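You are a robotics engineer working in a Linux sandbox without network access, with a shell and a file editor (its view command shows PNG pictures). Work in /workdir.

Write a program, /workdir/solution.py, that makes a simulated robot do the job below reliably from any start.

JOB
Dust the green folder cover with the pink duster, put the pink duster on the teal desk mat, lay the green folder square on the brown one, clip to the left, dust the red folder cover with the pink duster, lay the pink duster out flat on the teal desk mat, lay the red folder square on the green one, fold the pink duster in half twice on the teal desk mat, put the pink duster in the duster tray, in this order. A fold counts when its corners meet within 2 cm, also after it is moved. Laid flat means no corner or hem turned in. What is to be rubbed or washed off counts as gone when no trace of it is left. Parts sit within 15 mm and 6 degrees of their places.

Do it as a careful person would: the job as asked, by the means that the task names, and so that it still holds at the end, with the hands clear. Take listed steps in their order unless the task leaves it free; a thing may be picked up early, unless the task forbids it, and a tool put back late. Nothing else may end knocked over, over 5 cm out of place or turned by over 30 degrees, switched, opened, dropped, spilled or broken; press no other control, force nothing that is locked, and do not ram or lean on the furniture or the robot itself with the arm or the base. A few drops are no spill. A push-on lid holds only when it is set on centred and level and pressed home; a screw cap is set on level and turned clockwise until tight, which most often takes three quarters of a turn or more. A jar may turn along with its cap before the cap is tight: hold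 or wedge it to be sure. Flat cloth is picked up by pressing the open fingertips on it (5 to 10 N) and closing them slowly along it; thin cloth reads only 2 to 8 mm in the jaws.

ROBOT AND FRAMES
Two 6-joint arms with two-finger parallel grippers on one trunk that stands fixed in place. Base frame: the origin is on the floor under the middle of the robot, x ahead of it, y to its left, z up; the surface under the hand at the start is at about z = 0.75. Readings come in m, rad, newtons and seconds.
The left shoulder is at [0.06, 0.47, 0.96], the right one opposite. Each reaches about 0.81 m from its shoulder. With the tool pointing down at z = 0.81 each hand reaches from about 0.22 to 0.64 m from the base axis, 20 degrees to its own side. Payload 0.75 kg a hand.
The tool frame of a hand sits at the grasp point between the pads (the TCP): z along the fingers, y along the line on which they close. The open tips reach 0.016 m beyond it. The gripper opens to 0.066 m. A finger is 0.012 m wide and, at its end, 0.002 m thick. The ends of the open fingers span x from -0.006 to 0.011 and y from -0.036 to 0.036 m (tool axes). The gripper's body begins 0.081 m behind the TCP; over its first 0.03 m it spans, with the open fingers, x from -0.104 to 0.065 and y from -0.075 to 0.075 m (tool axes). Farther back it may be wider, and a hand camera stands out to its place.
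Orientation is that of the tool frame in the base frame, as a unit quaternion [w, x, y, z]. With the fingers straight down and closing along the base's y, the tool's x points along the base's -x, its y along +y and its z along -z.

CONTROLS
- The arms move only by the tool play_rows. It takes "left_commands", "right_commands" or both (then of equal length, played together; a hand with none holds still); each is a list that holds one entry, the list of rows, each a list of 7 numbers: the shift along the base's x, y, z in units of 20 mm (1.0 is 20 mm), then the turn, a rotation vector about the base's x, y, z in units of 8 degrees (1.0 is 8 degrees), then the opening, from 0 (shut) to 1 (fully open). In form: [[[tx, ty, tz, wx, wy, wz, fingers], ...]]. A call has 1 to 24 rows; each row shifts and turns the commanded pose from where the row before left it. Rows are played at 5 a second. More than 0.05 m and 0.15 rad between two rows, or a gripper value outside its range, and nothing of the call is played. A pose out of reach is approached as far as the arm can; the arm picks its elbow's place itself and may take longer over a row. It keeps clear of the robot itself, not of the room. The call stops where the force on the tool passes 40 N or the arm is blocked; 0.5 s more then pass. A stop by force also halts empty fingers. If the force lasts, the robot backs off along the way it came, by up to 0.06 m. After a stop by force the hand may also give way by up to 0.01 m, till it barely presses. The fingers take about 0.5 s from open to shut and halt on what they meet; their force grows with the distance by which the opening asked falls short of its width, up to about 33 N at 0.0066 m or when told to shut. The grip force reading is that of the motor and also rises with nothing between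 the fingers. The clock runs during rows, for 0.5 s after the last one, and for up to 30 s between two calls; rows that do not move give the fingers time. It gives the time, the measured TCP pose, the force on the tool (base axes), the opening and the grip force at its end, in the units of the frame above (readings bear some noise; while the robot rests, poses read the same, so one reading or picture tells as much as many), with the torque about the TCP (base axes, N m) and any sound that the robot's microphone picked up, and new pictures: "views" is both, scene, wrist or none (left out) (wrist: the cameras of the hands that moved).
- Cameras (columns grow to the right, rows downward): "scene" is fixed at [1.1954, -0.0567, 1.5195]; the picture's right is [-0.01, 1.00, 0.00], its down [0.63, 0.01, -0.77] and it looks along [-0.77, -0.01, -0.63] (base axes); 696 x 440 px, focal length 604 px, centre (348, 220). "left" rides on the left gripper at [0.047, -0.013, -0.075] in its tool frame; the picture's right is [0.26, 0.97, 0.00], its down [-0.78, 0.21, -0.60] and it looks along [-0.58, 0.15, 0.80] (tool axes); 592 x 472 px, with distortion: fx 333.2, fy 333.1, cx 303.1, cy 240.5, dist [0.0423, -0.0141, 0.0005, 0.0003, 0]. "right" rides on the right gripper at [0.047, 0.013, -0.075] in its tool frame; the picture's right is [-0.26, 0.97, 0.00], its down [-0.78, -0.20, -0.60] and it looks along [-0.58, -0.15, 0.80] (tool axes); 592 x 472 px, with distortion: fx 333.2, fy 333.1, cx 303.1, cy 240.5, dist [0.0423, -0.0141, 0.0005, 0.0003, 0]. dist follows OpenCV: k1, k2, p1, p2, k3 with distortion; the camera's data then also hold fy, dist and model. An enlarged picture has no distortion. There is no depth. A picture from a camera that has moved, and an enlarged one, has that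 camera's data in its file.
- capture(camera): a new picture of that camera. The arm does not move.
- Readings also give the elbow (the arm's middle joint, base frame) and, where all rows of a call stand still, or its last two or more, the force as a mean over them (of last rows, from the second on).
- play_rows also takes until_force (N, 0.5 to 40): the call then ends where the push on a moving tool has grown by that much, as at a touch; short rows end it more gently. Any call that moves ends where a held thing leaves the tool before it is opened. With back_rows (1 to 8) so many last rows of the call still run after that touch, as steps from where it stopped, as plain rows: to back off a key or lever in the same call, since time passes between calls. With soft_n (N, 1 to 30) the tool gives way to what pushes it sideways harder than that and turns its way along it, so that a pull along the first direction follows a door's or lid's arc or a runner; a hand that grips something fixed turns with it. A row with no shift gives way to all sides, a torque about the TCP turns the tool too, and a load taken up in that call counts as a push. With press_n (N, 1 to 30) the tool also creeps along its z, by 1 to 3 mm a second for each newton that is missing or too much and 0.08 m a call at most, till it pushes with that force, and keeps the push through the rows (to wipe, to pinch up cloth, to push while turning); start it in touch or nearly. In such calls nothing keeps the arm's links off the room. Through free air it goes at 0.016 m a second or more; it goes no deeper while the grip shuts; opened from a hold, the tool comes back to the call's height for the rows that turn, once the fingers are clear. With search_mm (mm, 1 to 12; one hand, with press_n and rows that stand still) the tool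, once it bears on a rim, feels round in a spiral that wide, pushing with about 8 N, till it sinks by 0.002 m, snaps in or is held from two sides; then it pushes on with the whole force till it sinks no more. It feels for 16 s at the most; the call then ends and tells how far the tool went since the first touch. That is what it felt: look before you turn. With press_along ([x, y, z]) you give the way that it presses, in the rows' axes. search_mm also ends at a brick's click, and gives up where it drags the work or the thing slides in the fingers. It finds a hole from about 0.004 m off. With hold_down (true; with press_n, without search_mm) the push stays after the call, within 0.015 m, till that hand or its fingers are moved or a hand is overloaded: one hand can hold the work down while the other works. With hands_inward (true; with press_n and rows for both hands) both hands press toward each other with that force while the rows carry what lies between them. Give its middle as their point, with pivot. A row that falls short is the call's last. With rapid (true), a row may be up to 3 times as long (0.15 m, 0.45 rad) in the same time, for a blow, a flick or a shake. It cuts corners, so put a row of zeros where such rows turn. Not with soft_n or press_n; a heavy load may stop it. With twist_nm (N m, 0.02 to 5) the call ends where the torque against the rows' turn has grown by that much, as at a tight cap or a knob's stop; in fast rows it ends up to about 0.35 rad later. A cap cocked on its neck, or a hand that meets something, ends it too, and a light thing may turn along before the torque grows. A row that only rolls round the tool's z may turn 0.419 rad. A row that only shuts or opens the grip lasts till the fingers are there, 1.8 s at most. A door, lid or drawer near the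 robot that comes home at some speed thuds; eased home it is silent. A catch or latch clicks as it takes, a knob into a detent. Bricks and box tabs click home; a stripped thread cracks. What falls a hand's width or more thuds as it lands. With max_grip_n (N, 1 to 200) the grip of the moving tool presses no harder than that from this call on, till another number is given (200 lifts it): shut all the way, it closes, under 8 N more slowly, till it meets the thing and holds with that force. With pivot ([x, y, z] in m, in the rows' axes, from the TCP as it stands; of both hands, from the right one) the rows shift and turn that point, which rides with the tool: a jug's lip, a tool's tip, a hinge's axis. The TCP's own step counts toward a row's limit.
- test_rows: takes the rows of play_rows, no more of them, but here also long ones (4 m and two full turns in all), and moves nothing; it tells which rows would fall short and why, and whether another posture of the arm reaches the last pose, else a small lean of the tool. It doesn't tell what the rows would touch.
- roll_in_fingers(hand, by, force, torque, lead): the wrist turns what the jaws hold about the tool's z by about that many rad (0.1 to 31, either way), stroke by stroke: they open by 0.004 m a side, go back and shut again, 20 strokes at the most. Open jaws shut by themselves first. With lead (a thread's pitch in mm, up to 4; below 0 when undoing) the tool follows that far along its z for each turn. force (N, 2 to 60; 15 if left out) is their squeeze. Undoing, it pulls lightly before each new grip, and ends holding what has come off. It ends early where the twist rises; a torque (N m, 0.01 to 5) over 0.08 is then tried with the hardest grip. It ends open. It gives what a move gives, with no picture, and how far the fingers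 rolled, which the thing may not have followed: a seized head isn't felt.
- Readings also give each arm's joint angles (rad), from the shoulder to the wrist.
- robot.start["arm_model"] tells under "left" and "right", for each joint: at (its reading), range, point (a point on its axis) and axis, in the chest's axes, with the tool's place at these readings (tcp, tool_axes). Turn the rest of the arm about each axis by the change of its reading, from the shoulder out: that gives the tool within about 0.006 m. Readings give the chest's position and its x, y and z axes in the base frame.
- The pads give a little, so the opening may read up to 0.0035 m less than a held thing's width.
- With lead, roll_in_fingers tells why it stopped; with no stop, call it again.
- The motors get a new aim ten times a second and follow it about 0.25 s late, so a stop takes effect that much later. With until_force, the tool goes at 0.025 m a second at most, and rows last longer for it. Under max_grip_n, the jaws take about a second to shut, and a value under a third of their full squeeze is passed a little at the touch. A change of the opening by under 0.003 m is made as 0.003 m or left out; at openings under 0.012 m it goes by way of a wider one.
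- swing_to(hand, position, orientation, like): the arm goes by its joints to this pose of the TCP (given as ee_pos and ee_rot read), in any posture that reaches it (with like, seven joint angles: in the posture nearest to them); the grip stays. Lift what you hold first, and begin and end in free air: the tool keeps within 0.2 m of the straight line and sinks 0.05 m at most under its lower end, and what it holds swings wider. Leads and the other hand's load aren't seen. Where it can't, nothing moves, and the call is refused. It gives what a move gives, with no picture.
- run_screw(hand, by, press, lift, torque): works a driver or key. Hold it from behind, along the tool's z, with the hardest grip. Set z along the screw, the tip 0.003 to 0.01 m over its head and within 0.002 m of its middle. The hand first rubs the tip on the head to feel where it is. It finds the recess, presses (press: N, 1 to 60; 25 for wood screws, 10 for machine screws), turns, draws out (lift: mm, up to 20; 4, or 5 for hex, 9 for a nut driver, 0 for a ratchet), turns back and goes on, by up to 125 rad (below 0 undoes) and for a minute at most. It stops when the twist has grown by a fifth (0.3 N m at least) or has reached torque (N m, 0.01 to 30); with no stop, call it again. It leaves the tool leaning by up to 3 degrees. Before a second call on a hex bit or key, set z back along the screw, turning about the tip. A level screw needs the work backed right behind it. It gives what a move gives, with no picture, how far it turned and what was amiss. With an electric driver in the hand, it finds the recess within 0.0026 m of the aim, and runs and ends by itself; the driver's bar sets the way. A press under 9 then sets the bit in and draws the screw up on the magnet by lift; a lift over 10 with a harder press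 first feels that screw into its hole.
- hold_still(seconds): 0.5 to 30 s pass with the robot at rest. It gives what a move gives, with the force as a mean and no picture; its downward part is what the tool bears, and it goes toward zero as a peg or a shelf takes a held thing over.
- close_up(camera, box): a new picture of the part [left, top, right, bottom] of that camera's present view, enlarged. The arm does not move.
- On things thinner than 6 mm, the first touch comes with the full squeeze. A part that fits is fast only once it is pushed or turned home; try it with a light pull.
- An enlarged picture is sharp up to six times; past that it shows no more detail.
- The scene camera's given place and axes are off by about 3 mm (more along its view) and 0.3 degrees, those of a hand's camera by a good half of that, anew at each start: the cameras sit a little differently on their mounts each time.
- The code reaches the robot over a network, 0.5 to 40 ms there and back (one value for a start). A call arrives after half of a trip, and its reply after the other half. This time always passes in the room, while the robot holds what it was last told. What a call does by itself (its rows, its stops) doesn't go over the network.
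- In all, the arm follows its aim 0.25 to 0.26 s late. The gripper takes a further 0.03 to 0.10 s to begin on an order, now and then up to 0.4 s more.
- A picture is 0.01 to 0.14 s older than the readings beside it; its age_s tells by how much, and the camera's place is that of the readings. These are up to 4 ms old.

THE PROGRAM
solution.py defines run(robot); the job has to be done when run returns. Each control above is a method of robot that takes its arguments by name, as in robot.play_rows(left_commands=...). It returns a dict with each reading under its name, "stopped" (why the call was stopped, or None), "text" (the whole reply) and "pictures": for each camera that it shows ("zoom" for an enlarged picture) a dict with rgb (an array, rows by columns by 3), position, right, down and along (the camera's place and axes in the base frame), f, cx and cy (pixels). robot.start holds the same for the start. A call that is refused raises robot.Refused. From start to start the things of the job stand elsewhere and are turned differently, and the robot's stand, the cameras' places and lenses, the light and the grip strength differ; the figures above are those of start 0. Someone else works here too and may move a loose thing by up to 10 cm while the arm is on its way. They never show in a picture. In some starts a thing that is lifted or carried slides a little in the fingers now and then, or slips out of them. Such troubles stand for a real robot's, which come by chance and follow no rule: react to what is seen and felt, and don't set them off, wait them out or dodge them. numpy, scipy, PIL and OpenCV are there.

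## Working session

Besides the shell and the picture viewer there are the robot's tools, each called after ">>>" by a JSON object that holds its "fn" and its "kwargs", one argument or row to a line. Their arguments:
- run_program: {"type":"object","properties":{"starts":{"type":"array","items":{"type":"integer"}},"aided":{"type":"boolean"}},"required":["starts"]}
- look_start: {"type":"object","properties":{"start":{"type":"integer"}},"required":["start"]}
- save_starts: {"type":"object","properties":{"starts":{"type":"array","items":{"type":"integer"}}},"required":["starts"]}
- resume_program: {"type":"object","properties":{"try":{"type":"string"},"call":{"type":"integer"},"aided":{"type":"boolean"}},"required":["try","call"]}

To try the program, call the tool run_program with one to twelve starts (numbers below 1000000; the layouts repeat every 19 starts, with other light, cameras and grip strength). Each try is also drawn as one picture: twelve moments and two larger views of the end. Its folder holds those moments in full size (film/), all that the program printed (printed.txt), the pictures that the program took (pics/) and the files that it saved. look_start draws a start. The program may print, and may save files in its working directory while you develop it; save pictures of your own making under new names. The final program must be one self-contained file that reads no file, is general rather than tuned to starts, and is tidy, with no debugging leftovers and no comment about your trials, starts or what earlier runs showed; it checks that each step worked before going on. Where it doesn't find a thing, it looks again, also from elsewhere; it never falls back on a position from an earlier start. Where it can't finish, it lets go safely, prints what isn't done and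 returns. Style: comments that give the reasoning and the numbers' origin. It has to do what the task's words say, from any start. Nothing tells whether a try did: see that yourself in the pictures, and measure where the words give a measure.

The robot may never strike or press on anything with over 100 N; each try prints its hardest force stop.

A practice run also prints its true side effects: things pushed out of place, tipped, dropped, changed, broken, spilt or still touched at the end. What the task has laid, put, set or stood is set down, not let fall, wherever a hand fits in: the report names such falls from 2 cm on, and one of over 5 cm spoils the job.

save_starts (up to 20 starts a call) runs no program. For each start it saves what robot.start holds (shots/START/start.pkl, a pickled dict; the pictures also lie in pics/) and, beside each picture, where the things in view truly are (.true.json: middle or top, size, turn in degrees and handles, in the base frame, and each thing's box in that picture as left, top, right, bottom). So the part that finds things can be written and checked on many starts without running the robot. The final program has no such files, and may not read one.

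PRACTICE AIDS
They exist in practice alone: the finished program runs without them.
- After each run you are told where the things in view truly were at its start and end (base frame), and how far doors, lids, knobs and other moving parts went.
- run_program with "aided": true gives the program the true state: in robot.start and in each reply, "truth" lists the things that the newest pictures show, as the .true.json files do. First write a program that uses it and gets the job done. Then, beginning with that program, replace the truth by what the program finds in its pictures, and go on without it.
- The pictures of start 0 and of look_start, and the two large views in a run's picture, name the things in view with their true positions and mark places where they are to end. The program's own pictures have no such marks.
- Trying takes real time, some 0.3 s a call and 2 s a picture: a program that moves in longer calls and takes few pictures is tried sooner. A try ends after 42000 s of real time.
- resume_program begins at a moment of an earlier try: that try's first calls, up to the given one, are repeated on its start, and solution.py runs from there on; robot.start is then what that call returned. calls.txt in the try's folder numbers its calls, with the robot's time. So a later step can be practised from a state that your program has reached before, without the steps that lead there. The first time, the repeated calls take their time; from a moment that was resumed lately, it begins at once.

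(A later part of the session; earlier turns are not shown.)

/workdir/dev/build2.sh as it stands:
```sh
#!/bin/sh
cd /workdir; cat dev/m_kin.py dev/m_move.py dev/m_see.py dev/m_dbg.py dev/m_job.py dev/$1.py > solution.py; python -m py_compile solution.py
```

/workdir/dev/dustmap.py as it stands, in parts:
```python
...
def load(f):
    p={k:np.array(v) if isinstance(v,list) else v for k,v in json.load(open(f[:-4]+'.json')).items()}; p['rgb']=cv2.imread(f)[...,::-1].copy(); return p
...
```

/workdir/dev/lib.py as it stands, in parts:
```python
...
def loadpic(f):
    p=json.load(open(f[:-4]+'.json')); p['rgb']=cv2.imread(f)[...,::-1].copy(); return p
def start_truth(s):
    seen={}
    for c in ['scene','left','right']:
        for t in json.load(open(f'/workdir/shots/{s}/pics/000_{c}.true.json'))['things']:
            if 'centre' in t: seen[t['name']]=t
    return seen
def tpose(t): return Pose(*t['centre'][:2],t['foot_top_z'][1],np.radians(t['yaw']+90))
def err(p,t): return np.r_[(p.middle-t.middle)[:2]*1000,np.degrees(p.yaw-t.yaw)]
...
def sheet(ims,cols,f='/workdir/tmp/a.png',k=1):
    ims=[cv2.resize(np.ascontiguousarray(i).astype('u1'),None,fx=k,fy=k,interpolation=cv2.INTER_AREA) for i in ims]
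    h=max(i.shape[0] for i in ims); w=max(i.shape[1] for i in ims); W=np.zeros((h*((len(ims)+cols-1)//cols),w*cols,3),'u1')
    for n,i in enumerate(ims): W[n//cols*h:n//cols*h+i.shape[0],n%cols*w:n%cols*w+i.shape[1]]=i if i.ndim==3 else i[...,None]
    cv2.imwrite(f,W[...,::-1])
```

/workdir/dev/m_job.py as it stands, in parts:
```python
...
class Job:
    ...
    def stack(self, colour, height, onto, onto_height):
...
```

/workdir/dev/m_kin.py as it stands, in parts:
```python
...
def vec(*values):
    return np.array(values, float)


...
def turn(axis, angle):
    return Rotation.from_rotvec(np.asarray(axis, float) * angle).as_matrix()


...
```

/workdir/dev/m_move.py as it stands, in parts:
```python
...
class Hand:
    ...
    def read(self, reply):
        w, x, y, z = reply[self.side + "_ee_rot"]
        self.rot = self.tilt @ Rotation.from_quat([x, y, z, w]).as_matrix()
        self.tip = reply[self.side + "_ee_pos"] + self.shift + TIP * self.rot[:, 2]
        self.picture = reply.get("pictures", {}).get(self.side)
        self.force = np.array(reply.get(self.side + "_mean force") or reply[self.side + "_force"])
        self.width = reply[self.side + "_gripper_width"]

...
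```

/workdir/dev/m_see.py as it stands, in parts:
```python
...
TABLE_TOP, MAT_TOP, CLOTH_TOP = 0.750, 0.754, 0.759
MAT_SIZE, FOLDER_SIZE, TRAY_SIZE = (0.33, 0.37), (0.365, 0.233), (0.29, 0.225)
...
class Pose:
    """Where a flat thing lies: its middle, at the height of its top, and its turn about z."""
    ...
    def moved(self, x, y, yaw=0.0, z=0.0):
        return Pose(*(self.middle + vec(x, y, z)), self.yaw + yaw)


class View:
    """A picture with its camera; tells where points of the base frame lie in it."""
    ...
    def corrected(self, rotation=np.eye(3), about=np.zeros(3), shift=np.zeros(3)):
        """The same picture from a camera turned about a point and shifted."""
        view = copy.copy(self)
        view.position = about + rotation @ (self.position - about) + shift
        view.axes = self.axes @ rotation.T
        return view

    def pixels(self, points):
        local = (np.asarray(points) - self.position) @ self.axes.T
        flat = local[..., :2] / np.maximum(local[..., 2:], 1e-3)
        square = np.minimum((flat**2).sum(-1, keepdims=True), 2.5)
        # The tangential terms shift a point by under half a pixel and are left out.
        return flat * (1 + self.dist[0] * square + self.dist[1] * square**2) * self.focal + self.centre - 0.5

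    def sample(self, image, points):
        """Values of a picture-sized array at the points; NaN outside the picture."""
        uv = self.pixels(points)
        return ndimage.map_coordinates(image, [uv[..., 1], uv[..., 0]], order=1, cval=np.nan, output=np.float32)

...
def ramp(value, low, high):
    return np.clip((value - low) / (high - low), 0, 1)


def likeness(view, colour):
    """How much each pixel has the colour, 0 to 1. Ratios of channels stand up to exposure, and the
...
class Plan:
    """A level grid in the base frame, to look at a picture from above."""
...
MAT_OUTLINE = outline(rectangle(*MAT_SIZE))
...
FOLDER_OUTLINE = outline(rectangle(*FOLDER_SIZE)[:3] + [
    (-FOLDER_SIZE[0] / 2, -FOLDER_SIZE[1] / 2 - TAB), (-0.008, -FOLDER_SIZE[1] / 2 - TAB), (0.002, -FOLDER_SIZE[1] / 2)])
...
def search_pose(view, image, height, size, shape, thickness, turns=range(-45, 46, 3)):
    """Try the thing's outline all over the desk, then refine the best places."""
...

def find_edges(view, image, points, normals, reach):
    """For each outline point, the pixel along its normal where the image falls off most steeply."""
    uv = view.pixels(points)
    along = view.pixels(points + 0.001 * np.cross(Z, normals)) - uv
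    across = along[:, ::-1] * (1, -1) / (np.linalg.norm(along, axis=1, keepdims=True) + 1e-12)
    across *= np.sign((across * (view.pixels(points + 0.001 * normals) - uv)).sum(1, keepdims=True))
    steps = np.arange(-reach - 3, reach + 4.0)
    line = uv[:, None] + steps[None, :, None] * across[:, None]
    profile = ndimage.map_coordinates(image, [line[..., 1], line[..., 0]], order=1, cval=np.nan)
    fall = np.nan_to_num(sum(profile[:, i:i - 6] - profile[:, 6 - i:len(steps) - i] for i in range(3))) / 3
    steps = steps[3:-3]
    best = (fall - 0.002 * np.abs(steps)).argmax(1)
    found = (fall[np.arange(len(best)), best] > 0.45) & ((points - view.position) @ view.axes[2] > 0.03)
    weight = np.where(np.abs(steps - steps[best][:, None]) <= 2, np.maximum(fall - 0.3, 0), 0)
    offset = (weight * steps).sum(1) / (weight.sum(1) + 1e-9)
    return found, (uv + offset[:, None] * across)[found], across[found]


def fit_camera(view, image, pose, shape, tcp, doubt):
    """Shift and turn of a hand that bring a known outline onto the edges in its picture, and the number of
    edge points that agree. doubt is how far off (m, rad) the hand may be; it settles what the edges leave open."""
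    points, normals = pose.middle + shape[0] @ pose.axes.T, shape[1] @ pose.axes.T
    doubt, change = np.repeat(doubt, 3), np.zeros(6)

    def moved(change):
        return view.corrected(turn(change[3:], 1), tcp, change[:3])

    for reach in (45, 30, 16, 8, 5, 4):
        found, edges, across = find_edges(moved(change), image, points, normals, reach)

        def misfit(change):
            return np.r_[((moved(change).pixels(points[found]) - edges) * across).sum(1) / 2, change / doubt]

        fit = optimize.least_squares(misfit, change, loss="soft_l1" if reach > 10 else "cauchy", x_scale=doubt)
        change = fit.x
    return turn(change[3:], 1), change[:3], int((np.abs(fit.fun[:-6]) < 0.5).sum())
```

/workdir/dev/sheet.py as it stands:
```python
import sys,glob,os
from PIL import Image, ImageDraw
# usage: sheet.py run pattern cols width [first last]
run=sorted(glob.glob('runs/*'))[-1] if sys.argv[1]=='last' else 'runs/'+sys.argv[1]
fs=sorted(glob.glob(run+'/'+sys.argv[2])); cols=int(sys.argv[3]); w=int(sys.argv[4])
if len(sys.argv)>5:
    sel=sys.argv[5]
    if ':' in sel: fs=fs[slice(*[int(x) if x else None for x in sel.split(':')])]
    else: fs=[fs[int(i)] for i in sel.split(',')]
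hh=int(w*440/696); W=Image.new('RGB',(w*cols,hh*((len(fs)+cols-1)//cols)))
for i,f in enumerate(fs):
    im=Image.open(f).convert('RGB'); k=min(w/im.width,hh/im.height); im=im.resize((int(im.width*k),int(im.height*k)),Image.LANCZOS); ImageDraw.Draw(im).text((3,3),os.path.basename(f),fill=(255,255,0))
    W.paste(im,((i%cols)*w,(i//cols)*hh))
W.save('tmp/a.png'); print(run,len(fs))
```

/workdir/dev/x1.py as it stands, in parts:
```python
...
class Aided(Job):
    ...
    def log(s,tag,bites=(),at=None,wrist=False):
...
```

View /workdir/start0/pics/000_scene.png

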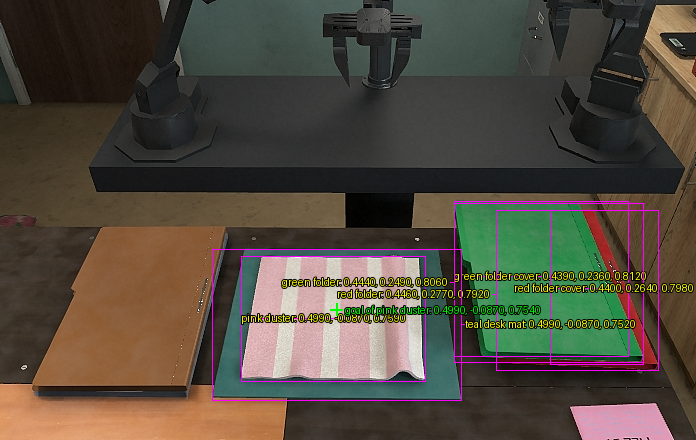

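```bash
cd /workdir && grep -E '^##' runs/012_start3/trace.txt | tail -32 | cut -c1-150; ls runs/012_start3/pics/*.png | tail -50 | xargs -n1 basename | tr '\n' ' '; python dev/sheet.py 012_start3 'pics/1[0-4]*.png' 6 330
```

```text
## look [[302 2 758] [312 -290 757] [581 -279 757] [570 -1 757]] 0.98 0.778
## look [[302 2 758] [312 -290 757] [581 -279 757] [570 -1 757]] 0.98 0.778
## shut [[315 -5 766] [326 -282 770] [581 -279 757] [569 1 757]] 0.96 0.777
## lifted [[322 -3 797] [332 -284 812] [579 -280 757] [568 2 757]] 0.95 0.812
## flipped [[515 24 832] [525 -265 842] [308 -281 761] [294 14 761]] 0.87 0.842
## over [[348 20 797] [360 -270 812] [308 -281 761] [294 14 761]] 0.58 0.812
## placed [[312 1 776] [324 -276 776] [308 -280 758] [294 14 761]] 0.53 0.776
## fold1 [[295 5 771] [314 -281 766] [308 -281 760] [294 14 760]] 0.53 0.771
###  second_fold ()
## look [[295 5 771] [314 -281 766] [308 -281 760] [294 14 760]] 0.53 0.771
## look [[295 5 771] [314 -281 766] [308 -281 760] [294 14 760]] 0.53 0.771
## down [[295 5 771] [314 -281 766] [308 -281 760] [294 14 760]] 0.53 0.771
## shut [[304 14 780] [317 -271 767] [308 -281 760] [299 15 769]] 0.51 0.782
## lifted [[300 0 795] [317 -271 767] [308 -281 760] [299 8 783]] 0.49 0.802
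## dragged [[300 -24 886] [317 -255 767] [308 -265 759] [299 -5 866]] 0.44 0.887
## over [[323 -239 814] [317 -255 767] [308 -265 759] [318 -226 810]] 0.27 0.84
## placed [[327 -265 783] [317 -256 766] [308 -265 759] [321 -252 781]] 0.26 0.812
## fold2 [[325 -268 768] [316 -256 765] [308 -265 759] [318 -252 777]] 0.27 0.801
###  into_tray ()
## find pale [433, 222, 785] 3.0 0.64
## tray [0.437, 0.225, 0.767] 3.0
## spine [60, 150, 1]
## down [[325 -268 768] [316 -256 765] [308 -265 759] [318 -252 777]] 0.27 0.8
## shut [[325 -267 768] [316 -255 764] [307 -264 757] [317 -242 776]] 0.25 0.799
## lifted [[324 -267 767] [316 -254 764] [307 -263 757] [317 -241 776]] 0.24 0.816
## up [[368 -242 809] [355 -236 808] [346 -209 785] [359 -239 838]] 0.13 0.967
## hang [[327 274 782] [334 289 785] [382 288 768] [323 276 812]] 0.11 0.936
## draped [[353 275 768] [361 289 766] [366 304 757] [378 282 777]] 0.25 0.806
## end [[368 277 767] [376 291 766] [381 306 757] [393 283 777]] 0.27 0.804
###  jog ()
## jog [[396 284 767] [403 298 766] [409 312 757] [420 290 777]] 0.27 0.804
## jog [[381 323 768] [390 334 769] [423 336 757] [405 328 780]] 0.25 0.8
096_zoom.png 097_zoom.png 098_zoom.png 099_zoom.png 100_left.png 100_right.png 101_zoom.png 108_zoom.png 109_left.png 109_right.png 111_zoom.png 115_left.png 116_right.png 117_zoom.png 119_left.png 120_right.png 121_zoom.png 123_left.png 123_right.png 124_zoom.png 128_zoom.png 129_zoom.png 130_right.png 131_zoom.png 136_zoom.png 138_zoom.png 139_right.png 140_zoom.png 142_zoom.png 145_right.png 146_zoom.png 148_right.png 149_zoom.png 152_zoom.png 153_scene.png 154_zoom.png 155_zoom.png 156_zoom.png 157_left.png 158_zoom.png 162_zoom.png 165_zoom.png 166_left.png 167_zoom.png 169_zoom.png 171_zoom.png 175_zoom.png 178_zoom.png 187_zoom.png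 196_zoom.png runs/012_start3 29
```

View /workdir/tmp/a.png

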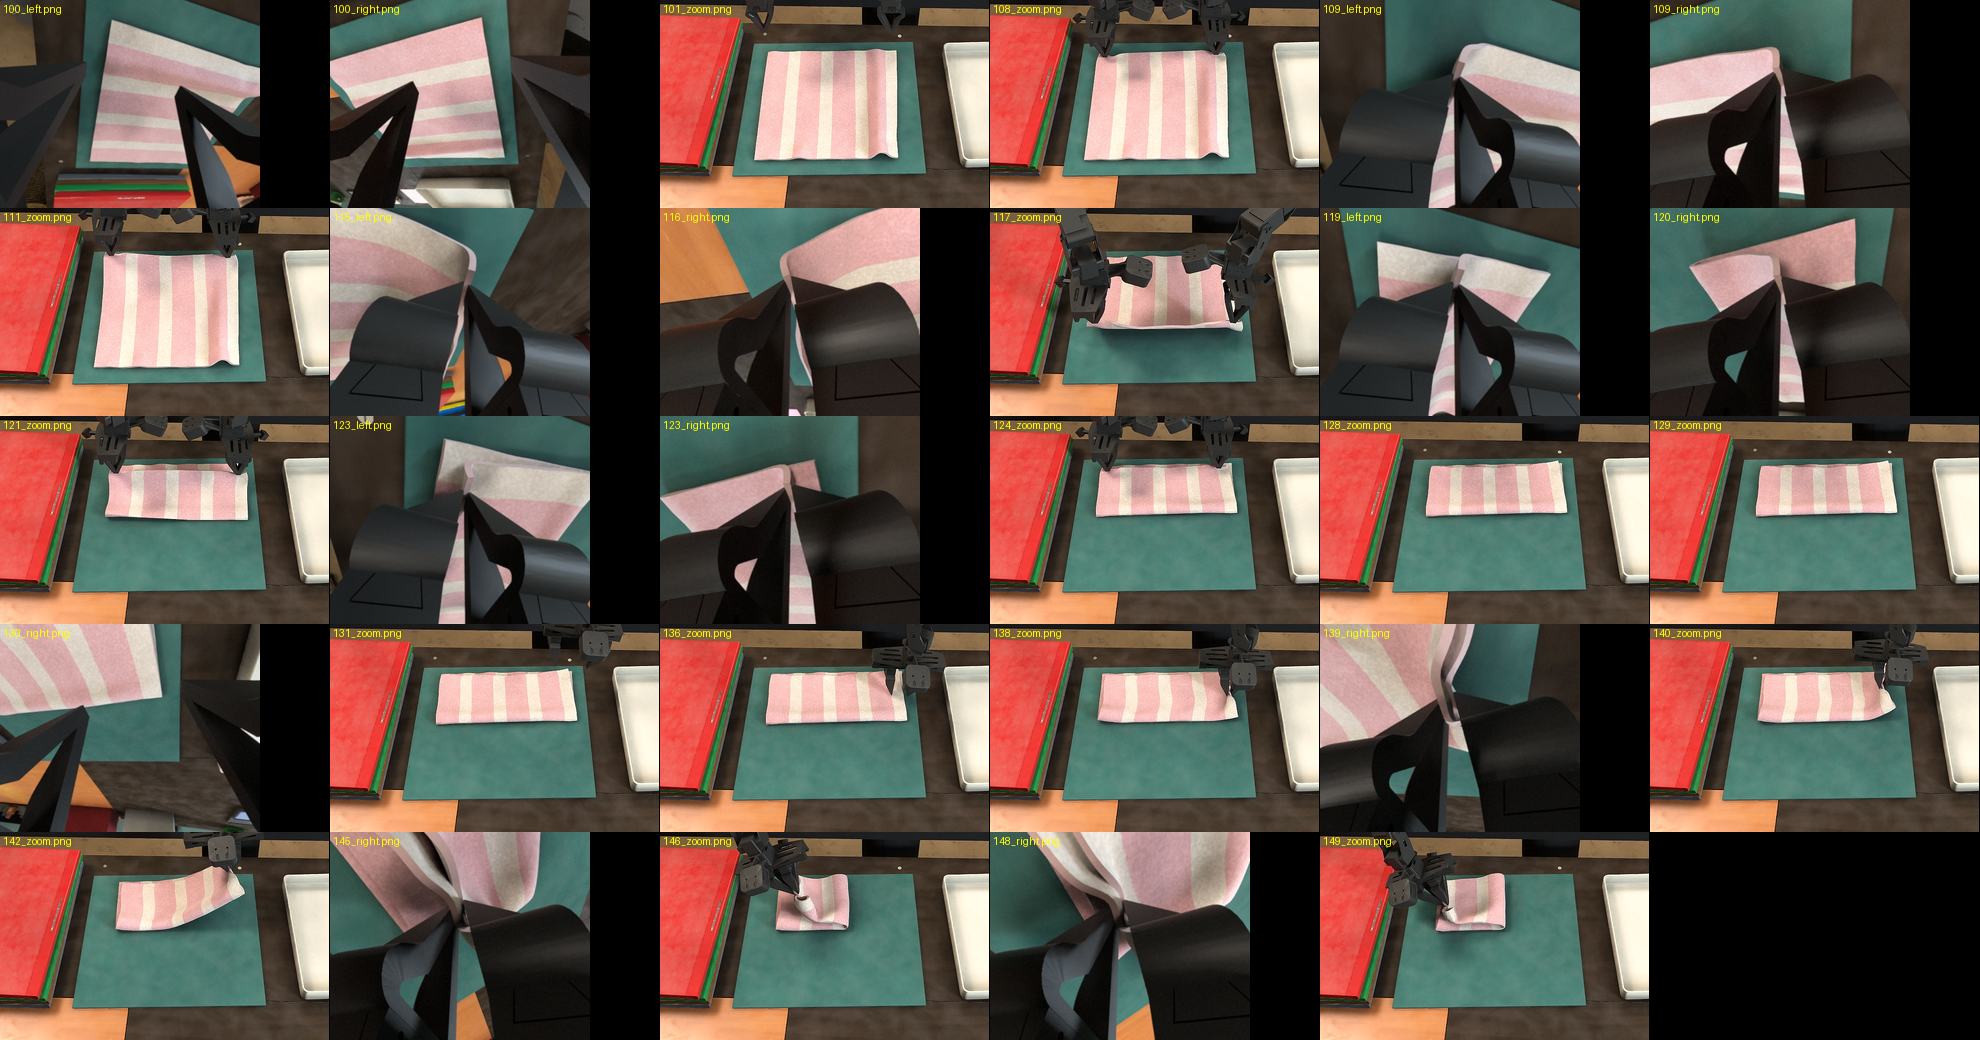

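```bash
cd /workdir && cat > tmp/q.py <<'E'
exec(open('/workdir/dev/lib.py').read())
fs=['runs/012_start3/pics/008_zoom.png','runs/012_start3/pics/010_zoom.png','runs/012_start3/pics/096_zoom.png','runs/012_start13/pics/008_zoom.png','runs/012_start9/pics/008_zoom.png','runs/012_start6/pics/010_zoom.png']
sheet([loadpic(f)['rgb'] for f in fs],3,k=.9)
print(json.load(open(fs[0][:-4]+'.json')))
E
python tmp/q.py; grep -hE '^## (find|square)' runs/012_start3/trace.txt | head -50; head -30 runs/012_start3/calls.txt | cut -c1-120
```

```text
{'position': [1.0354, -0.0583, 1.6514], 'right': [-0.0207, 0.9998, 0.0], 'down': [0.7579, 0.0157, -0.6522], 'along': [-0.652, -0.0135, -0.7581], 'f': 1094.9, 'cx': 33.1, 'cy': 91.4, 'age_s': 0.097}
## find teal [436, -139, 754] 1.7 0.54
## find green [433, 210, 813] 4.8 0.66
## find brown [426, -471, 778] 0.9 0.42
## find green [425, -495, 792] -2.3 0.59
## square green [429, -493, 785] -2.0 0
## square brown [430, -475, 771] 1.0 0
## square grey  [430, -475, 757] 0.0 0
## find green [425, -475, 792] -0.6 0.59
## square green [429, -474, 785] -1.0 0
## square brown [430, -475, 771] 1.0 0
## square grey  [430, -475, 757] 0.0 0
## find red [433, 246, 799] 3.6 0.76
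## find red [436, 204, 799] 2.2 0.79
## find green [425, -475, 792] -0.7 0.59
## find red [426, -500, 806] -3.3 0.6
## square green [429, -474, 785] -1.0 0
## square red f [431, -498, 799] -3.0 0
## square brown [430, -475, 771] 1.0 0
## square grey  [430, -475, 757] 0.0 0
## find red [425, -481, 806] -1.8 0.59
## square green [429, -474, 785] -1.0 0
## square red f [430, -479, 799] -2.0 0
## square brown [430, -475, 771] 1.0 0
## square grey  [430, -475, 757] 0.0 0
## find teal [436, -140, 754] 1.7 0.56
## find pale [433, 222, 785] 3.0 0.64
1 2.6 s play_rows
2 2.6 s capture
3 2.8 s close_up
4 5.8 s play_rows
5 8.6 s play_rows
6 8.6 s capture
7 8.8 s close_up
8 8.9 s capture
9 9.1 s close_up
10 12.9 s play_rows
11 14.1 s play_rows
12 15.4 s play_rows
13 16.4 s play_rows
14 16.4 s close_up
15 21.2 s play_rows
16 21.3 s close_up
17 22.4 s play_rows
18 27.8 s play_rows
19 27.8 s close_up
20 29.1 s play_rows
21 30.5 s play_rows
22 34.0 s play_rows
23 34.8 s play_rows
24 34.9 s close_up
25 37.8 s play_rows
26 41.7 s play_rows
27 41.7 s close_up
28 41.8 s close_up
29 44.5 s play_rows
30 45.6 s play_rows
```

View /workdir/tmp/a.png

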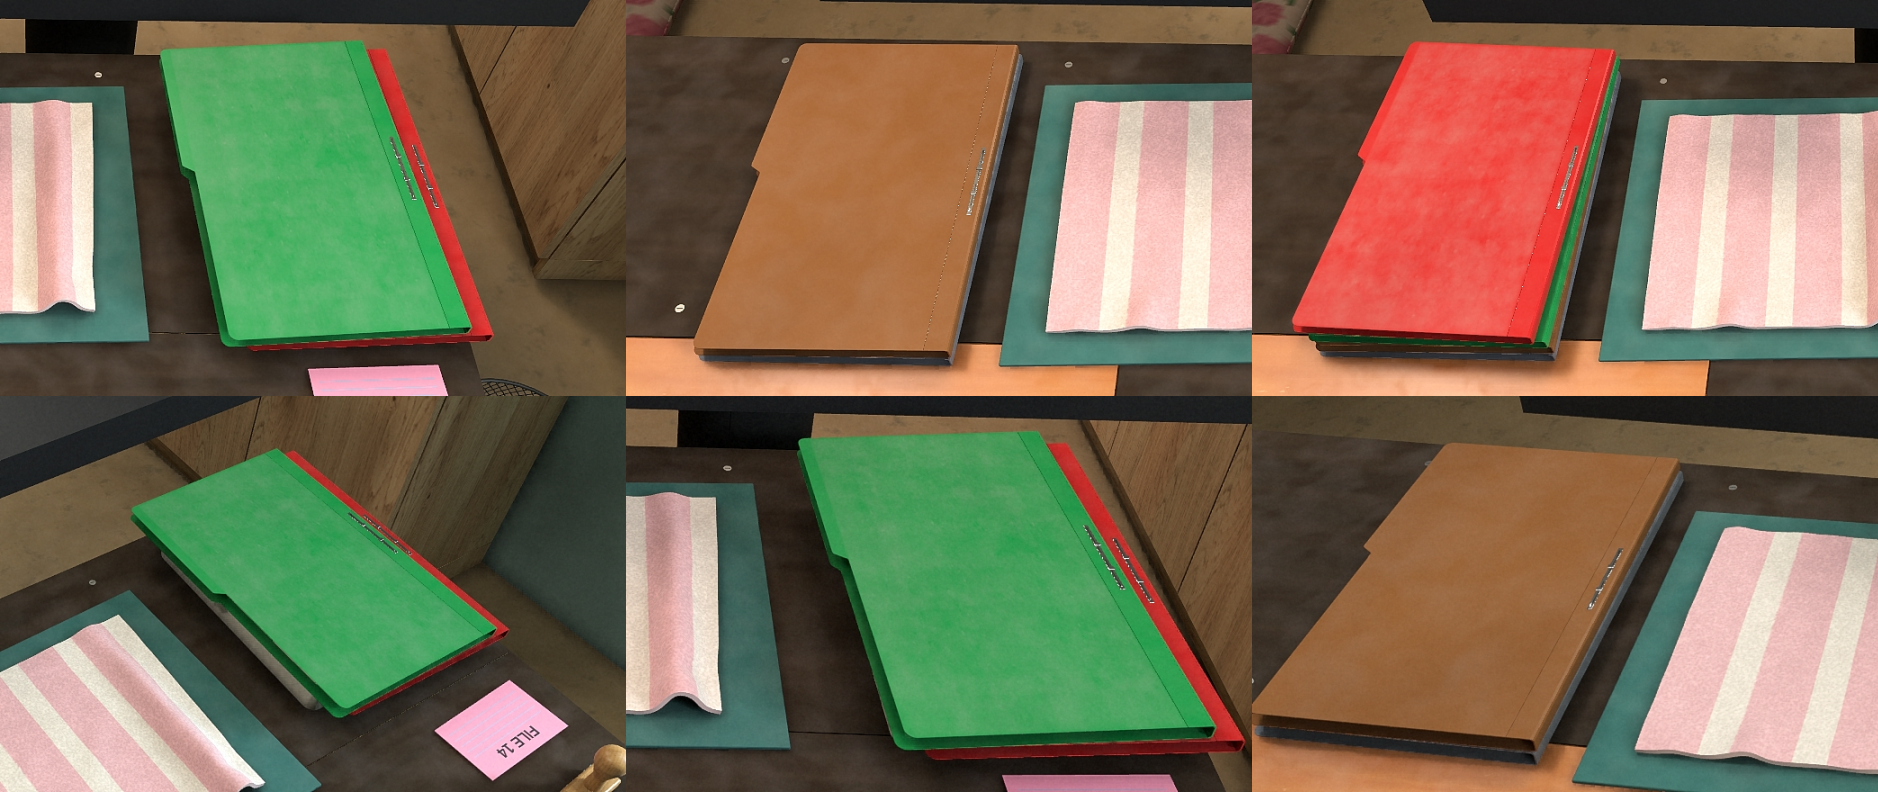

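```bash
cd /workdir && cp -r dev tmp/dev_012 && python - <<'E'
s=open('dev/m_see.py').read()
i=s.index('def fit_camera(')
s=s[:i]+'''def fit_edges(model, image, doubt, reaches):
    """Parameters that bring an outline onto the edges in a picture, and which of its points then lie on one.
    model(parameters) gives the view, the points and their normals; doubt is how far each parameter may be
    from zero, and settles what the edges leave open. The edges are sought within ever fewer pixels."""
    change = np.zeros(len(doubt))
    for reach in reaches:
        found, edges, across = find_edges(image, *model(change), reach)

        def misfit(change):
            view, points, _ = model(change)
            return np.r_[((view.pixels(points[found]) - edges) * across).sum(1) / 2, change / doubt]

        fit = optimize.least_squares(misfit, change, loss="soft_l1" if reach > 6 else "cauchy", x_scale=doubt)
        change = fit.x
    found[found] = np.abs(fit.fun[:-len(doubt)]) < 0.75
    return change, found


def placed(pose, shape, stretch=(0, 0)):
    return pose.middle + shape[0] * (1 + vec(*stretch, 0)) @ pose.axes.T, shape[1] @ pose.axes.T


def fit_camera(view, image, pose, shape, about, doubt):
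    """Turn about a point and shift of a camera that make it see a known outline where that is,
    and the number of outline points that agree."""
    change, found = fit_edges(lambda c: (view.corrected(turn(c[3:], 1), about, c[:3]), *placed(pose, shape)),
                              image, np.repeat(doubt, 3), (45, 30, 16, 8, 5, 4))
    return turn(change[3:], 1), change[:3], found.sum()


def refine_pose(view, image, pose, shape):
    """The pose from the edges alone, and the share of the outline that is seen. The size may be off
    by the percent or so that the camera's own error makes of it."""
    change, found = fit_edges(lambda c: (view, *placed(pose.moved(*c[:3]), shape, c[3:])),
                              image, vec(0.02, 0.02, 0.1, 0.006, 0.006), (20, 12, 7, 4))
    return pose.moved(*change[:3]), found.mean()


def lit_face(view, image, pose, size):
    """The likeness of a thing without its shaded sides, which have two thirds of its top's brightness."""
    brightness = cv2.GaussianBlur(view.rgb, (0, 0), 0.8).max(-1)
    inside = Plan(pose, -0.4 * size[0], 0.4 * size[0], -0.4 * size[1], 0.4 * size[1], 0.01).points
    seen = view.sample(brightness, inside)[view.sample(image, inside) > 0.5]
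    share = brightness / (np.median(seen) if len(seen) else 128)
    return image * ramp(share, 0.66, 0.86) * ramp(share, 1.45, 1.25)
'''
s=s.replace('def find_edges(view, image, points, normals, reach):','def find_edges(image, view, points, normals, reach):')
open('dev/m_see.py','w').write(s)
E
cat > tmp/q.py <<'E'
exec(open('/workdir/dev/lib.py').read())
import time
ims=[]
for s in range(19):
    t0=time.time()
    d=pickle.load(open(f'shots/{s}/start.pkl','rb')); v=View(d['pictures']['scene']); T=start_truth(s)
    im=likeness(v,'teal')
    m0,ms=search_pose(v,im,MAT_TOP,MAT_SIZE,MAT_OUTLINE,.004)
    m,ms=refine_pose(v,im,m0,MAT_OUTLINE)
    R,sh,n=fit_camera(v,im,m,MAT_OUTLINE,v.position,(.004,.005)); v2=v.corrected(R,v.position,sh)
    out=[]
    for vv in (v,v2):
        im=likeness(vv,'green')
        g0,gs=search_pose(vv,im,.813,FOLDER_SIZE,FOLDER_OUTLINE,.014)
        g,gs=refine_pose(vv,lit_face(vv,im,g0,FOLDER_SIZE),g0,FOLDER_OUTLINE); out.append(err(g,tpose(T['green folder'])))
    im=likeness(v2,'brown'); b0,bs=search_pose(v2,im,.778,FOLDER_SIZE,FOLDER_OUTLINE,.014); lf=lit_face(v2,im,b0,FOLDER_SIZE); b,bs=refine_pose(v2,lf,b0,FOLDER_OUTLINE)
    em=err(m,tpose(T['teal desk mat']))
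    print(s,'mat0',err(m0,tpose(T['teal desk mat'])),'mat',em,'%.2f'%ms,'sh',sh*1000,'g-m',out[0]-em,out[1]-em,'%.2f'%gs,'brown',err(b,b0),'%.2f'%bs,'%.1fs'%(time.time()-t0))
    I=(np.stack([lf,lit_face(v2,likeness(v2,'green'),g,FOLDER_SIZE),likeness(v,'teal')],-1)*255).astype('u1').copy(); ims.append(I)
sheet(ims[:12],3,k=.8)
print(T.keys())
E
python tmp/q.py
```

```text
0 mat0 [ 7.1  5.9 -0.3] mat [11.9  5.3 -0. ] 1.00 sh [9.6 0.2 7.9] g-m [-2.1 -1.3  0.8] [-3.5  3.   0.7] 0.99 brown [ 8.2  5.5 -0. ] 0.98 0.9s
1 mat0 [ 3.4  0.4 -1.3] mat [ 7.1 -5.4 -0.9] 0.99 sh [  5.8 -17.    0.8] g-m [ 5.9 -4.1  0.1] [3.4 4.1 0. ] 0.97 brown [ 4.1 -2.1  0.7] 0.92 1.0s
2 mat0 [-4. -7. -0.] mat [-2.9 -9.9 -0. ] 1.00 sh [ 0.9 -1.7  0.7] g-m [-0.2 -0.1  0.4] [-0.4  1.2  0.3] 0.97 brown [ 2.1  1.2 -0.1] 0.48 0.8s
3 mat0 [-5.8  0.  -0.5] mat [-2.  -1.5 -0.1] 1.00 sh [ 8.9  0.6 14.3] g-m [-0.3 -0.9 -0.2] [-1.1  5.  -0.2] 0.99 brown [3.9 3.3 0. ] 0.98 0.8s
4 mat0 [-4.6  7.6 -0.4] mat [-3.1  7.5 -0.4] 1.00 sh [-0.6 -0.6  0.4] g-m [0.8 2.  0.6] [0.6 2.1 0.7] 0.95 brown [ 5.2  4.5 -0.1] 0.97 0.8s
5 mat0 [-5.7 -2.4 -0.5] mat [-5.1 -2.4 -0.5] 0.99 sh [ 0.4 -0.8  0.4] g-m [1.4 1.4 0.3] [1.1 1.7 0.3] 0.98 brown [ 2.7  2.  -0.1] 0.89 0.8s
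6 mat0 [-2.3 -3.9 -0.4] mat [ 1.2 -3.9 -0.3] 1.00 sh [ 5.6 -0.1  4.8] g-m [ 0.  -1.6 -0.1] [-1.2  1.2 -0.1] 0.98 brown [ 8.   5.1 -0.1] 0.97 0.8s
7 mat0 [ 1.1  4.7 -0.6] mat [ 3.5  4.1 -0.6] 1.00 sh [ 1.5 -2.3  1.3] g-m [1.7 0.8 0.5] [0.7 2.4 0.5] 0.97 brown [ 9.1  0.8 -0.1] 0.97 0.9s
8 mat0 [-2.3  0.3 -0. ] mat [-1.  -0.9  0. ] 1.00 sh [ 0.7 -2.1  0.4] g-m [ 0.8  1.4 -0.4] [ 0.1  2.4 -0.4] 0.98 brown [5.1 0.1 0.3] 0.78 0.9s
9 mat0 [-4.9  8.4 -0.5] mat [-2.6  8.6 -0.4] 1.00 sh [1.9 0.6 5.8] g-m [-2.6  2.4  0.8] [-3.1  4.6  0.8] 0.99 brown [ 7.8  3.8 -0.2] 0.98 0.8s
10 mat0 [-2.3 -2.4  0.6] mat [-1.  -6.3  0.5] 0.99 sh [ 6.1 -7.1  4.5] g-m [ 0.  -3.  -0.4] [-1.1  2.5 -0.6] 0.97 brown [ 2.8 -0.6  0.7] 0.63 0.9s
11 mat0 [ 3.5  0.2 -0.1] mat [ 4.3 -0.2 -0.3] 1.00 sh [ 4.  -1.1  6.8] g-m [-0.1 -0.6  0.5] [-0.1  1.5  0.5] 0.97 brown [3.1 0.  0. ] 0.91 0.8s
12 mat0 [-5.   9.5 -0.6] mat [-4.1  8.  -0.5] 0.99 sh [-1.9  1.2 -1. ] g-m [2.  3.7 0.5] [2.  2.6 0.6] 0.97 brown [ 5.3 -1.   0.7] 0.71 0.8s
13 mat0 [-0.1  2.5 -0.7] mat [ 0.9  1.8 -0.6] 1.00 sh [ 3.4 -1.5  2.9] g-m [0.4 1.2 0.1] [0.2 3.  0.1] 0.97 brown [3.3 0.2 0.1] 0.84 0.8s
14 mat0 [-2.9  7.1 -1.1] mat [ 3.   5.8 -0.5] 0.94 sh [15.7  1.8 15. ] g-m [ 1.8 -0.6  0.1] [-0.4  5.   0.1] 0.98 brown [ 8.   5.5 -0.1] 0.89 0.8s
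15 mat0 [ 6.4 -2.9 -0.1] mat [ 8.1 -3.  -0.2] 1.00 sh [ 7.4 -0.9  3.1] g-m [ 0.2 -1.   0.7] [-0.3  1.6  0.6] 0.98 brown [ 4.2  3.3 -0.3] 0.97 0.8s
16 mat0 [ 4.9  6.  -0.7] mat [ 5.6  4.9 -0.7] 1.00 sh [ 3.5 -2.3  2.4] g-m [0.4 4.2 0.7] [0.3 5.7 0.6] 0.99 brown [ 2.9 -0.7  0.5] 0.89 0.8s
17 mat0 [ 1.5  5.2 -0. ] mat [ 2.5  4.  -0.1] 0.99 sh [ 4.5 -0.6  1.1] g-m [-0.3  0.1 -0.1] [ 0.   1.2 -0.2] 0.97 brown [ 4.2 -0.5  0.4] 0.68 0.8s
18 mat0 [-8.9  0.1  0.1] mat [-5.6 -0.6 -0.1] 0.95 sh [-23.7 -10.7  -0.5] g-m [-0.1  2.8  0.2] [-0.1 -2.9  0.1] 0.91 brown [57.6 -0.  -2. ] 0.04 0.9s
dict_keys(['pink duster', 'green folder cover', 'green folder', 'red folder cover', 'red folder', 'teal desk mat', 'stationery drawer'])
```

View /workdir/tmp/a.png

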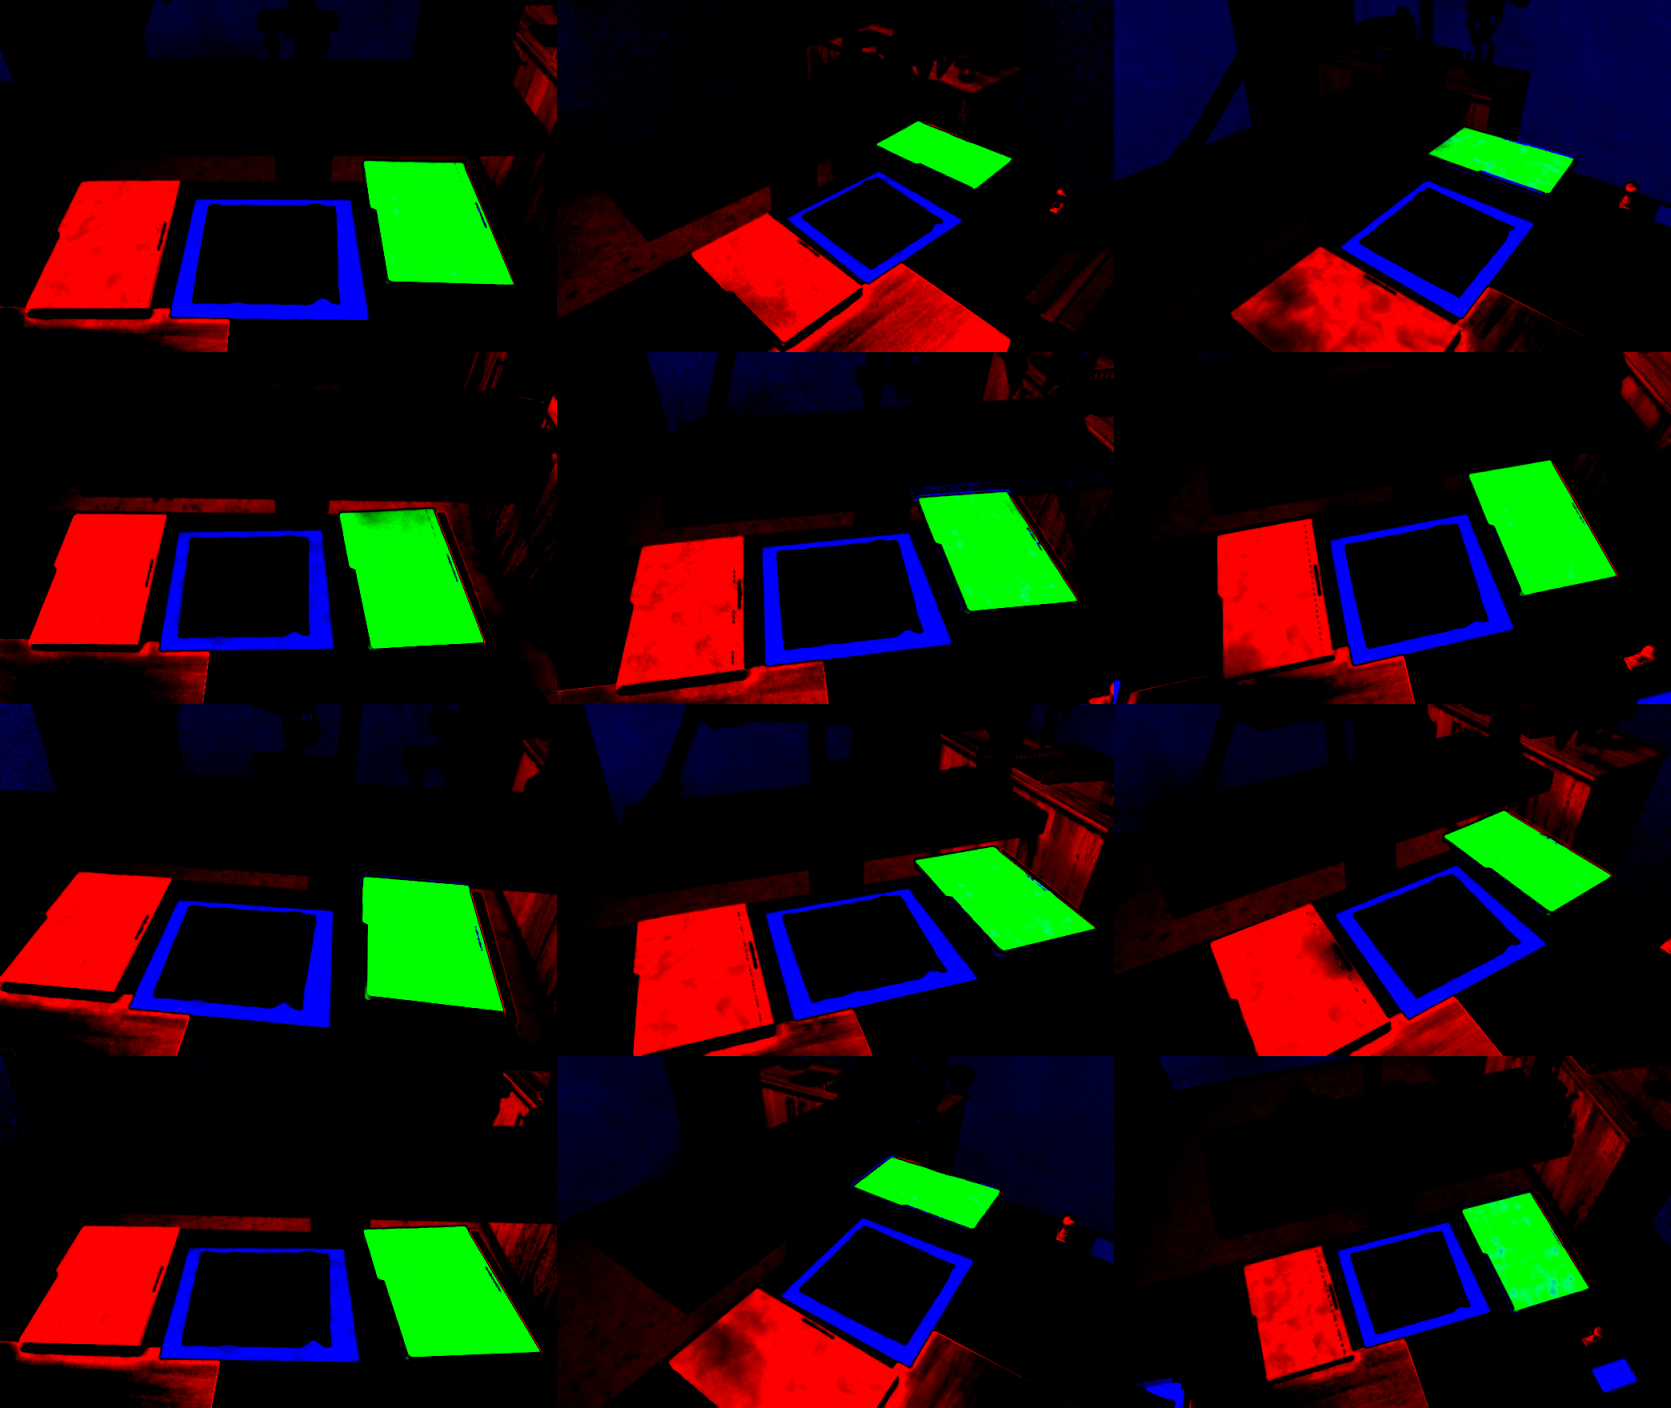

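>>> {"fn": "save_starts", "kwargs": {
  "starts": [1000,1001,1002,1003,1004,1005,1006,1007,1008,1009,1010,1011,1012,1013,1014,1015,1016,1017,1018,1019]
}}

```text
shots/1000: start.pkl, pics/000_scene.true.json, pics/000_right.true.json, pics/000_left.true.json
shots/1001: start.pkl, pics/000_scene.true.json, pics/000_right.true.json, pics/000_left.true.json
shots/1002: start.pkl, pics/000_scene.true.json, pics/000_right.true.json, pics/000_left.true.json
shots/1003: start.pkl, pics/000_scene.true.json, pics/000_right.true.json, pics/000_left.true.json
shots/1004: start.pkl, pics/000_scene.true.json, pics/000_right.true.json, pics/000_left.true.json
shots/1005: start.pkl, pics/000_scene.true.json, pics/000_right.true.json, pics/000_left.true.json
shots/1006: start.pkl, pics/000_scene.true.json, pics/000_right.true.json, pics/000_left.true.json
shots/1007: start.pkl, pics/000_scene.true.json, pics/000_right.true.json, pics/000_left.true.json
shots/1008: start.pkl, pics/000_scene.true.json, pics/000_right.true.json, pics/000_left.true.json
shots/1009: start.pkl, pics/000_scene.true.json, pics/000_right.true.json, pics/000_left.true.json
shots/1010: start.pkl, pics/000_scene.true.json, pics/000_right.true.json, pics/000_left.true.json
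shots/1011: start.pkl, pics/000_scene.true.json, pics/000_right.true.json, pics/000_left.true.json
shots/1012: start.pkl, pics/000_scene.true.json, pics/000_right.true.json, pics/000_left.true.json
shots/1013: start.pkl, pics/000_scene.true.json, pics/000_right.true.json, pics/000_left.true.json
shots/1014: start.pkl, pics/000_scene.true.json, pics/000_right.true.json, pics/000_left.true.json
shots/1015: start.pkl, pics/000_scene.true.json, pics/000_right.true.json, pics/000_left.true.json
shots/1016: start.pkl, pics/000_scene.true.json, pics/000_right.true.json, pics/000_left.true.json
shots/1017: start.pkl, pics/000_scene.true.json, pics/000_right.true.json, pics/000_left.true.json
shots/1018: start.pkl, pics/000_scene.true.json, pics/000_right.true.json, pics/000_left.true.json
shots/1019: start.pkl, pics/000_scene.true.json, pics/000_right.true.json, pics/000_left.true.json
```

>>> {"fn": "save_starts", "kwargs": {
  "starts": [1020,1021,1022,1023,1024,1025,1026,1027,1028,1029,1030,1031,1032,1033,1034,1035,1036,1037,1038,1039]
}}

```text
shots/1020: start.pkl, pics/000_scene.true.json, pics/000_right.true.json, pics/000_left.true.json
shots/1021: start.pkl, pics/000_scene.true.json, pics/000_right.true.json, pics/000_left.true.json
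shots/1022: start.pkl, pics/000_scene.true.json, pics/000_right.true.json, pics/000_left.true.json
shots/1023: start.pkl, pics/000_scene.true.json, pics/000_right.true.json, pics/000_left.true.json
shots/1024: start.pkl, pics/000_scene.true.json, pics/000_right.true.json, pics/000_left.true.json
shots/1025: start.pkl, pics/000_scene.true.json, pics/000_right.true.json, pics/000_left.true.json
shots/1026: start.pkl, pics/000_scene.true.json, pics/000_right.true.json, pics/000_left.true.json
shots/1027: start.pkl, pics/000_scene.true.json, pics/000_right.true.json, pics/000_left.true.json
shots/1028: start.pkl, pics/000_scene.true.json, pics/000_right.true.json, pics/000_left.true.json
shots/1029: start.pkl, pics/000_scene.true.json, pics/000_right.true.json, pics/000_left.true.json
shots/1030: start.pkl, pics/000_scene.true.json, pics/000_right.true.json, pics/000_left.true.json
shots/1031: start.pkl, pics/000_scene.true.json, pics/000_right.true.json, pics/000_left.true.json
shots/1032: start.pkl, pics/000_scene.true.json, pics/000_right.true.json, pics/000_left.true.json
shots/1033: start.pkl, pics/000_scene.true.json, pics/000_right.true.json, pics/000_left.true.json
shots/1034: start.pkl, pics/000_scene.true.json, pics/000_right.true.json, pics/000_left.true.json
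shots/1035: start.pkl, pics/000_scene.true.json, pics/000_right.true.json, pics/000_left.true.json
shots/1036: start.pkl, pics/000_scene.true.json, pics/000_right.true.json, pics/000_left.true.json
shots/1037: start.pkl, pics/000_scene.true.json, pics/000_right.true.json, pics/000_left.true.json
shots/1038: start.pkl, pics/000_scene.true.json, pics/000_right.true.json, pics/000_left.true.json
shots/1039: start.pkl, pics/000_scene.true.json, pics/000_right.true.json, pics/000_left.true.json
```

```bash
cd /workdir && cat > tmp/q.py <<'E'
exec(open('/workdir/dev/lib.py').read())
S=list(range(19))+list(range(1000,1040)); ims=[]
np.set_printoptions(precision=2)
rows=[]
for s in S:
    d=pickle.load(open(f'shots/{s}/start.pkl','rb')); v=View(d['pictures']['scene']); T=start_truth(s)
    m=tpose(T['teal desk mat']); g=tpose(T['green folder'])
    def med(P): return np.array([np.nanmedian(v.sample(v.rgb[...,c],P)) for c in range(3)])
    ring=m.middle+(MAT_OUTLINE[0]-.012*MAT_OUTLINE[1])@m.axes.T
    b=Pose(m.middle[0]-.005,m.middle[1]-.335,.778,0)
    C=Plan(m,-.1,.1,-.12,.08,.004).points.reshape(-1,3)+[0,0,.005]; c=np.stack([v.sample(v.rgb[...,k],C) for k in range(3)],-1); q=c[:,1]/c[:,0]
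    white=np.median(c[q>np.percentile(q,80)],0); pink=np.median(c[q<np.percentile(q,40)],0)
    rows.append([med(ring),med(Plan(g,-.1,.1,-.08,.06,.01).points),med(Plan(b,-.08,.08,-.05,.05,.01).points),white,pink])
    if s>=1000 or s==18: ims.append(v.rgb)
rows=np.array(rows)
for k,n in enumerate('mat green brown white pink'.split()):
    r=rows[:,k]+8; a=np.c_[r[:,1]-8,np.log(r[:,1]/r[:,0]),np.log(r[:,1]/r[:,2])]
    print(n,'g,gr,gb min',a.min(0),'med',np.median(a,0),'max',a.max(0))
    r=(rows[:,k]+8)/(rows[:,0]+8); a=np.c_[r[:,1],np.log(r[:,1]/r[:,0]),np.log(r[:,1]/r[:,2])]
    print('   /mat min',a.min(0),'med',np.median(a,0),'max',a.max(0))
sheet(ims[:30],6,k=.46)
E
python tmp/q.py
```

```text
mat g,gr,gb min [69.25  0.38 -0.08] med [117.29   0.48   0.05] max [147.59   0.64   0.1 ]
   /mat min [1. 0. 0.] med [1. 0. 0.] max [1. 0. 0.]
green g,gr,gb min [105.91   0.68   0.35] med [160.44   0.82   0.48] max [199.35   0.97   0.52]
   /mat min [1.18 0.29 0.38] med [1.36 0.35 0.43] max [1.59 0.44 0.46]
brown g,gr,gb min [nan nan nan] med [nan nan nan] max [nan nan nan]
   /mat min [nan nan nan] med [nan nan nan] max [nan nan nan]
white g,gr,gb min [150.94  -0.06  -0.05] med [235.44  -0.01   0.04] max [254.97   0.15   0.09]
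   /mat min [ 1.69 -0.53 -0.09] med [ 1.93 -0.49 -0.  ] max [ 2.34 -0.39  0.02]
pink g,gr,gb min [121.46  -0.25  -0.13] med [194.14  -0.19  -0.02] max [240.51   0.02   0.04]
   /mat min [ 1.55 -0.71 -0.08] med [ 1.62 -0.65 -0.06] max [ 1.93 -0.45 -0.05]/workdir/tmp/q.py:8: RuntimeWarning: All-NaN slice encountered
  def med(P): return np.array([np.nanmedian(v.sample(v.rgb[...,c],P)) for c in range(3)])
```

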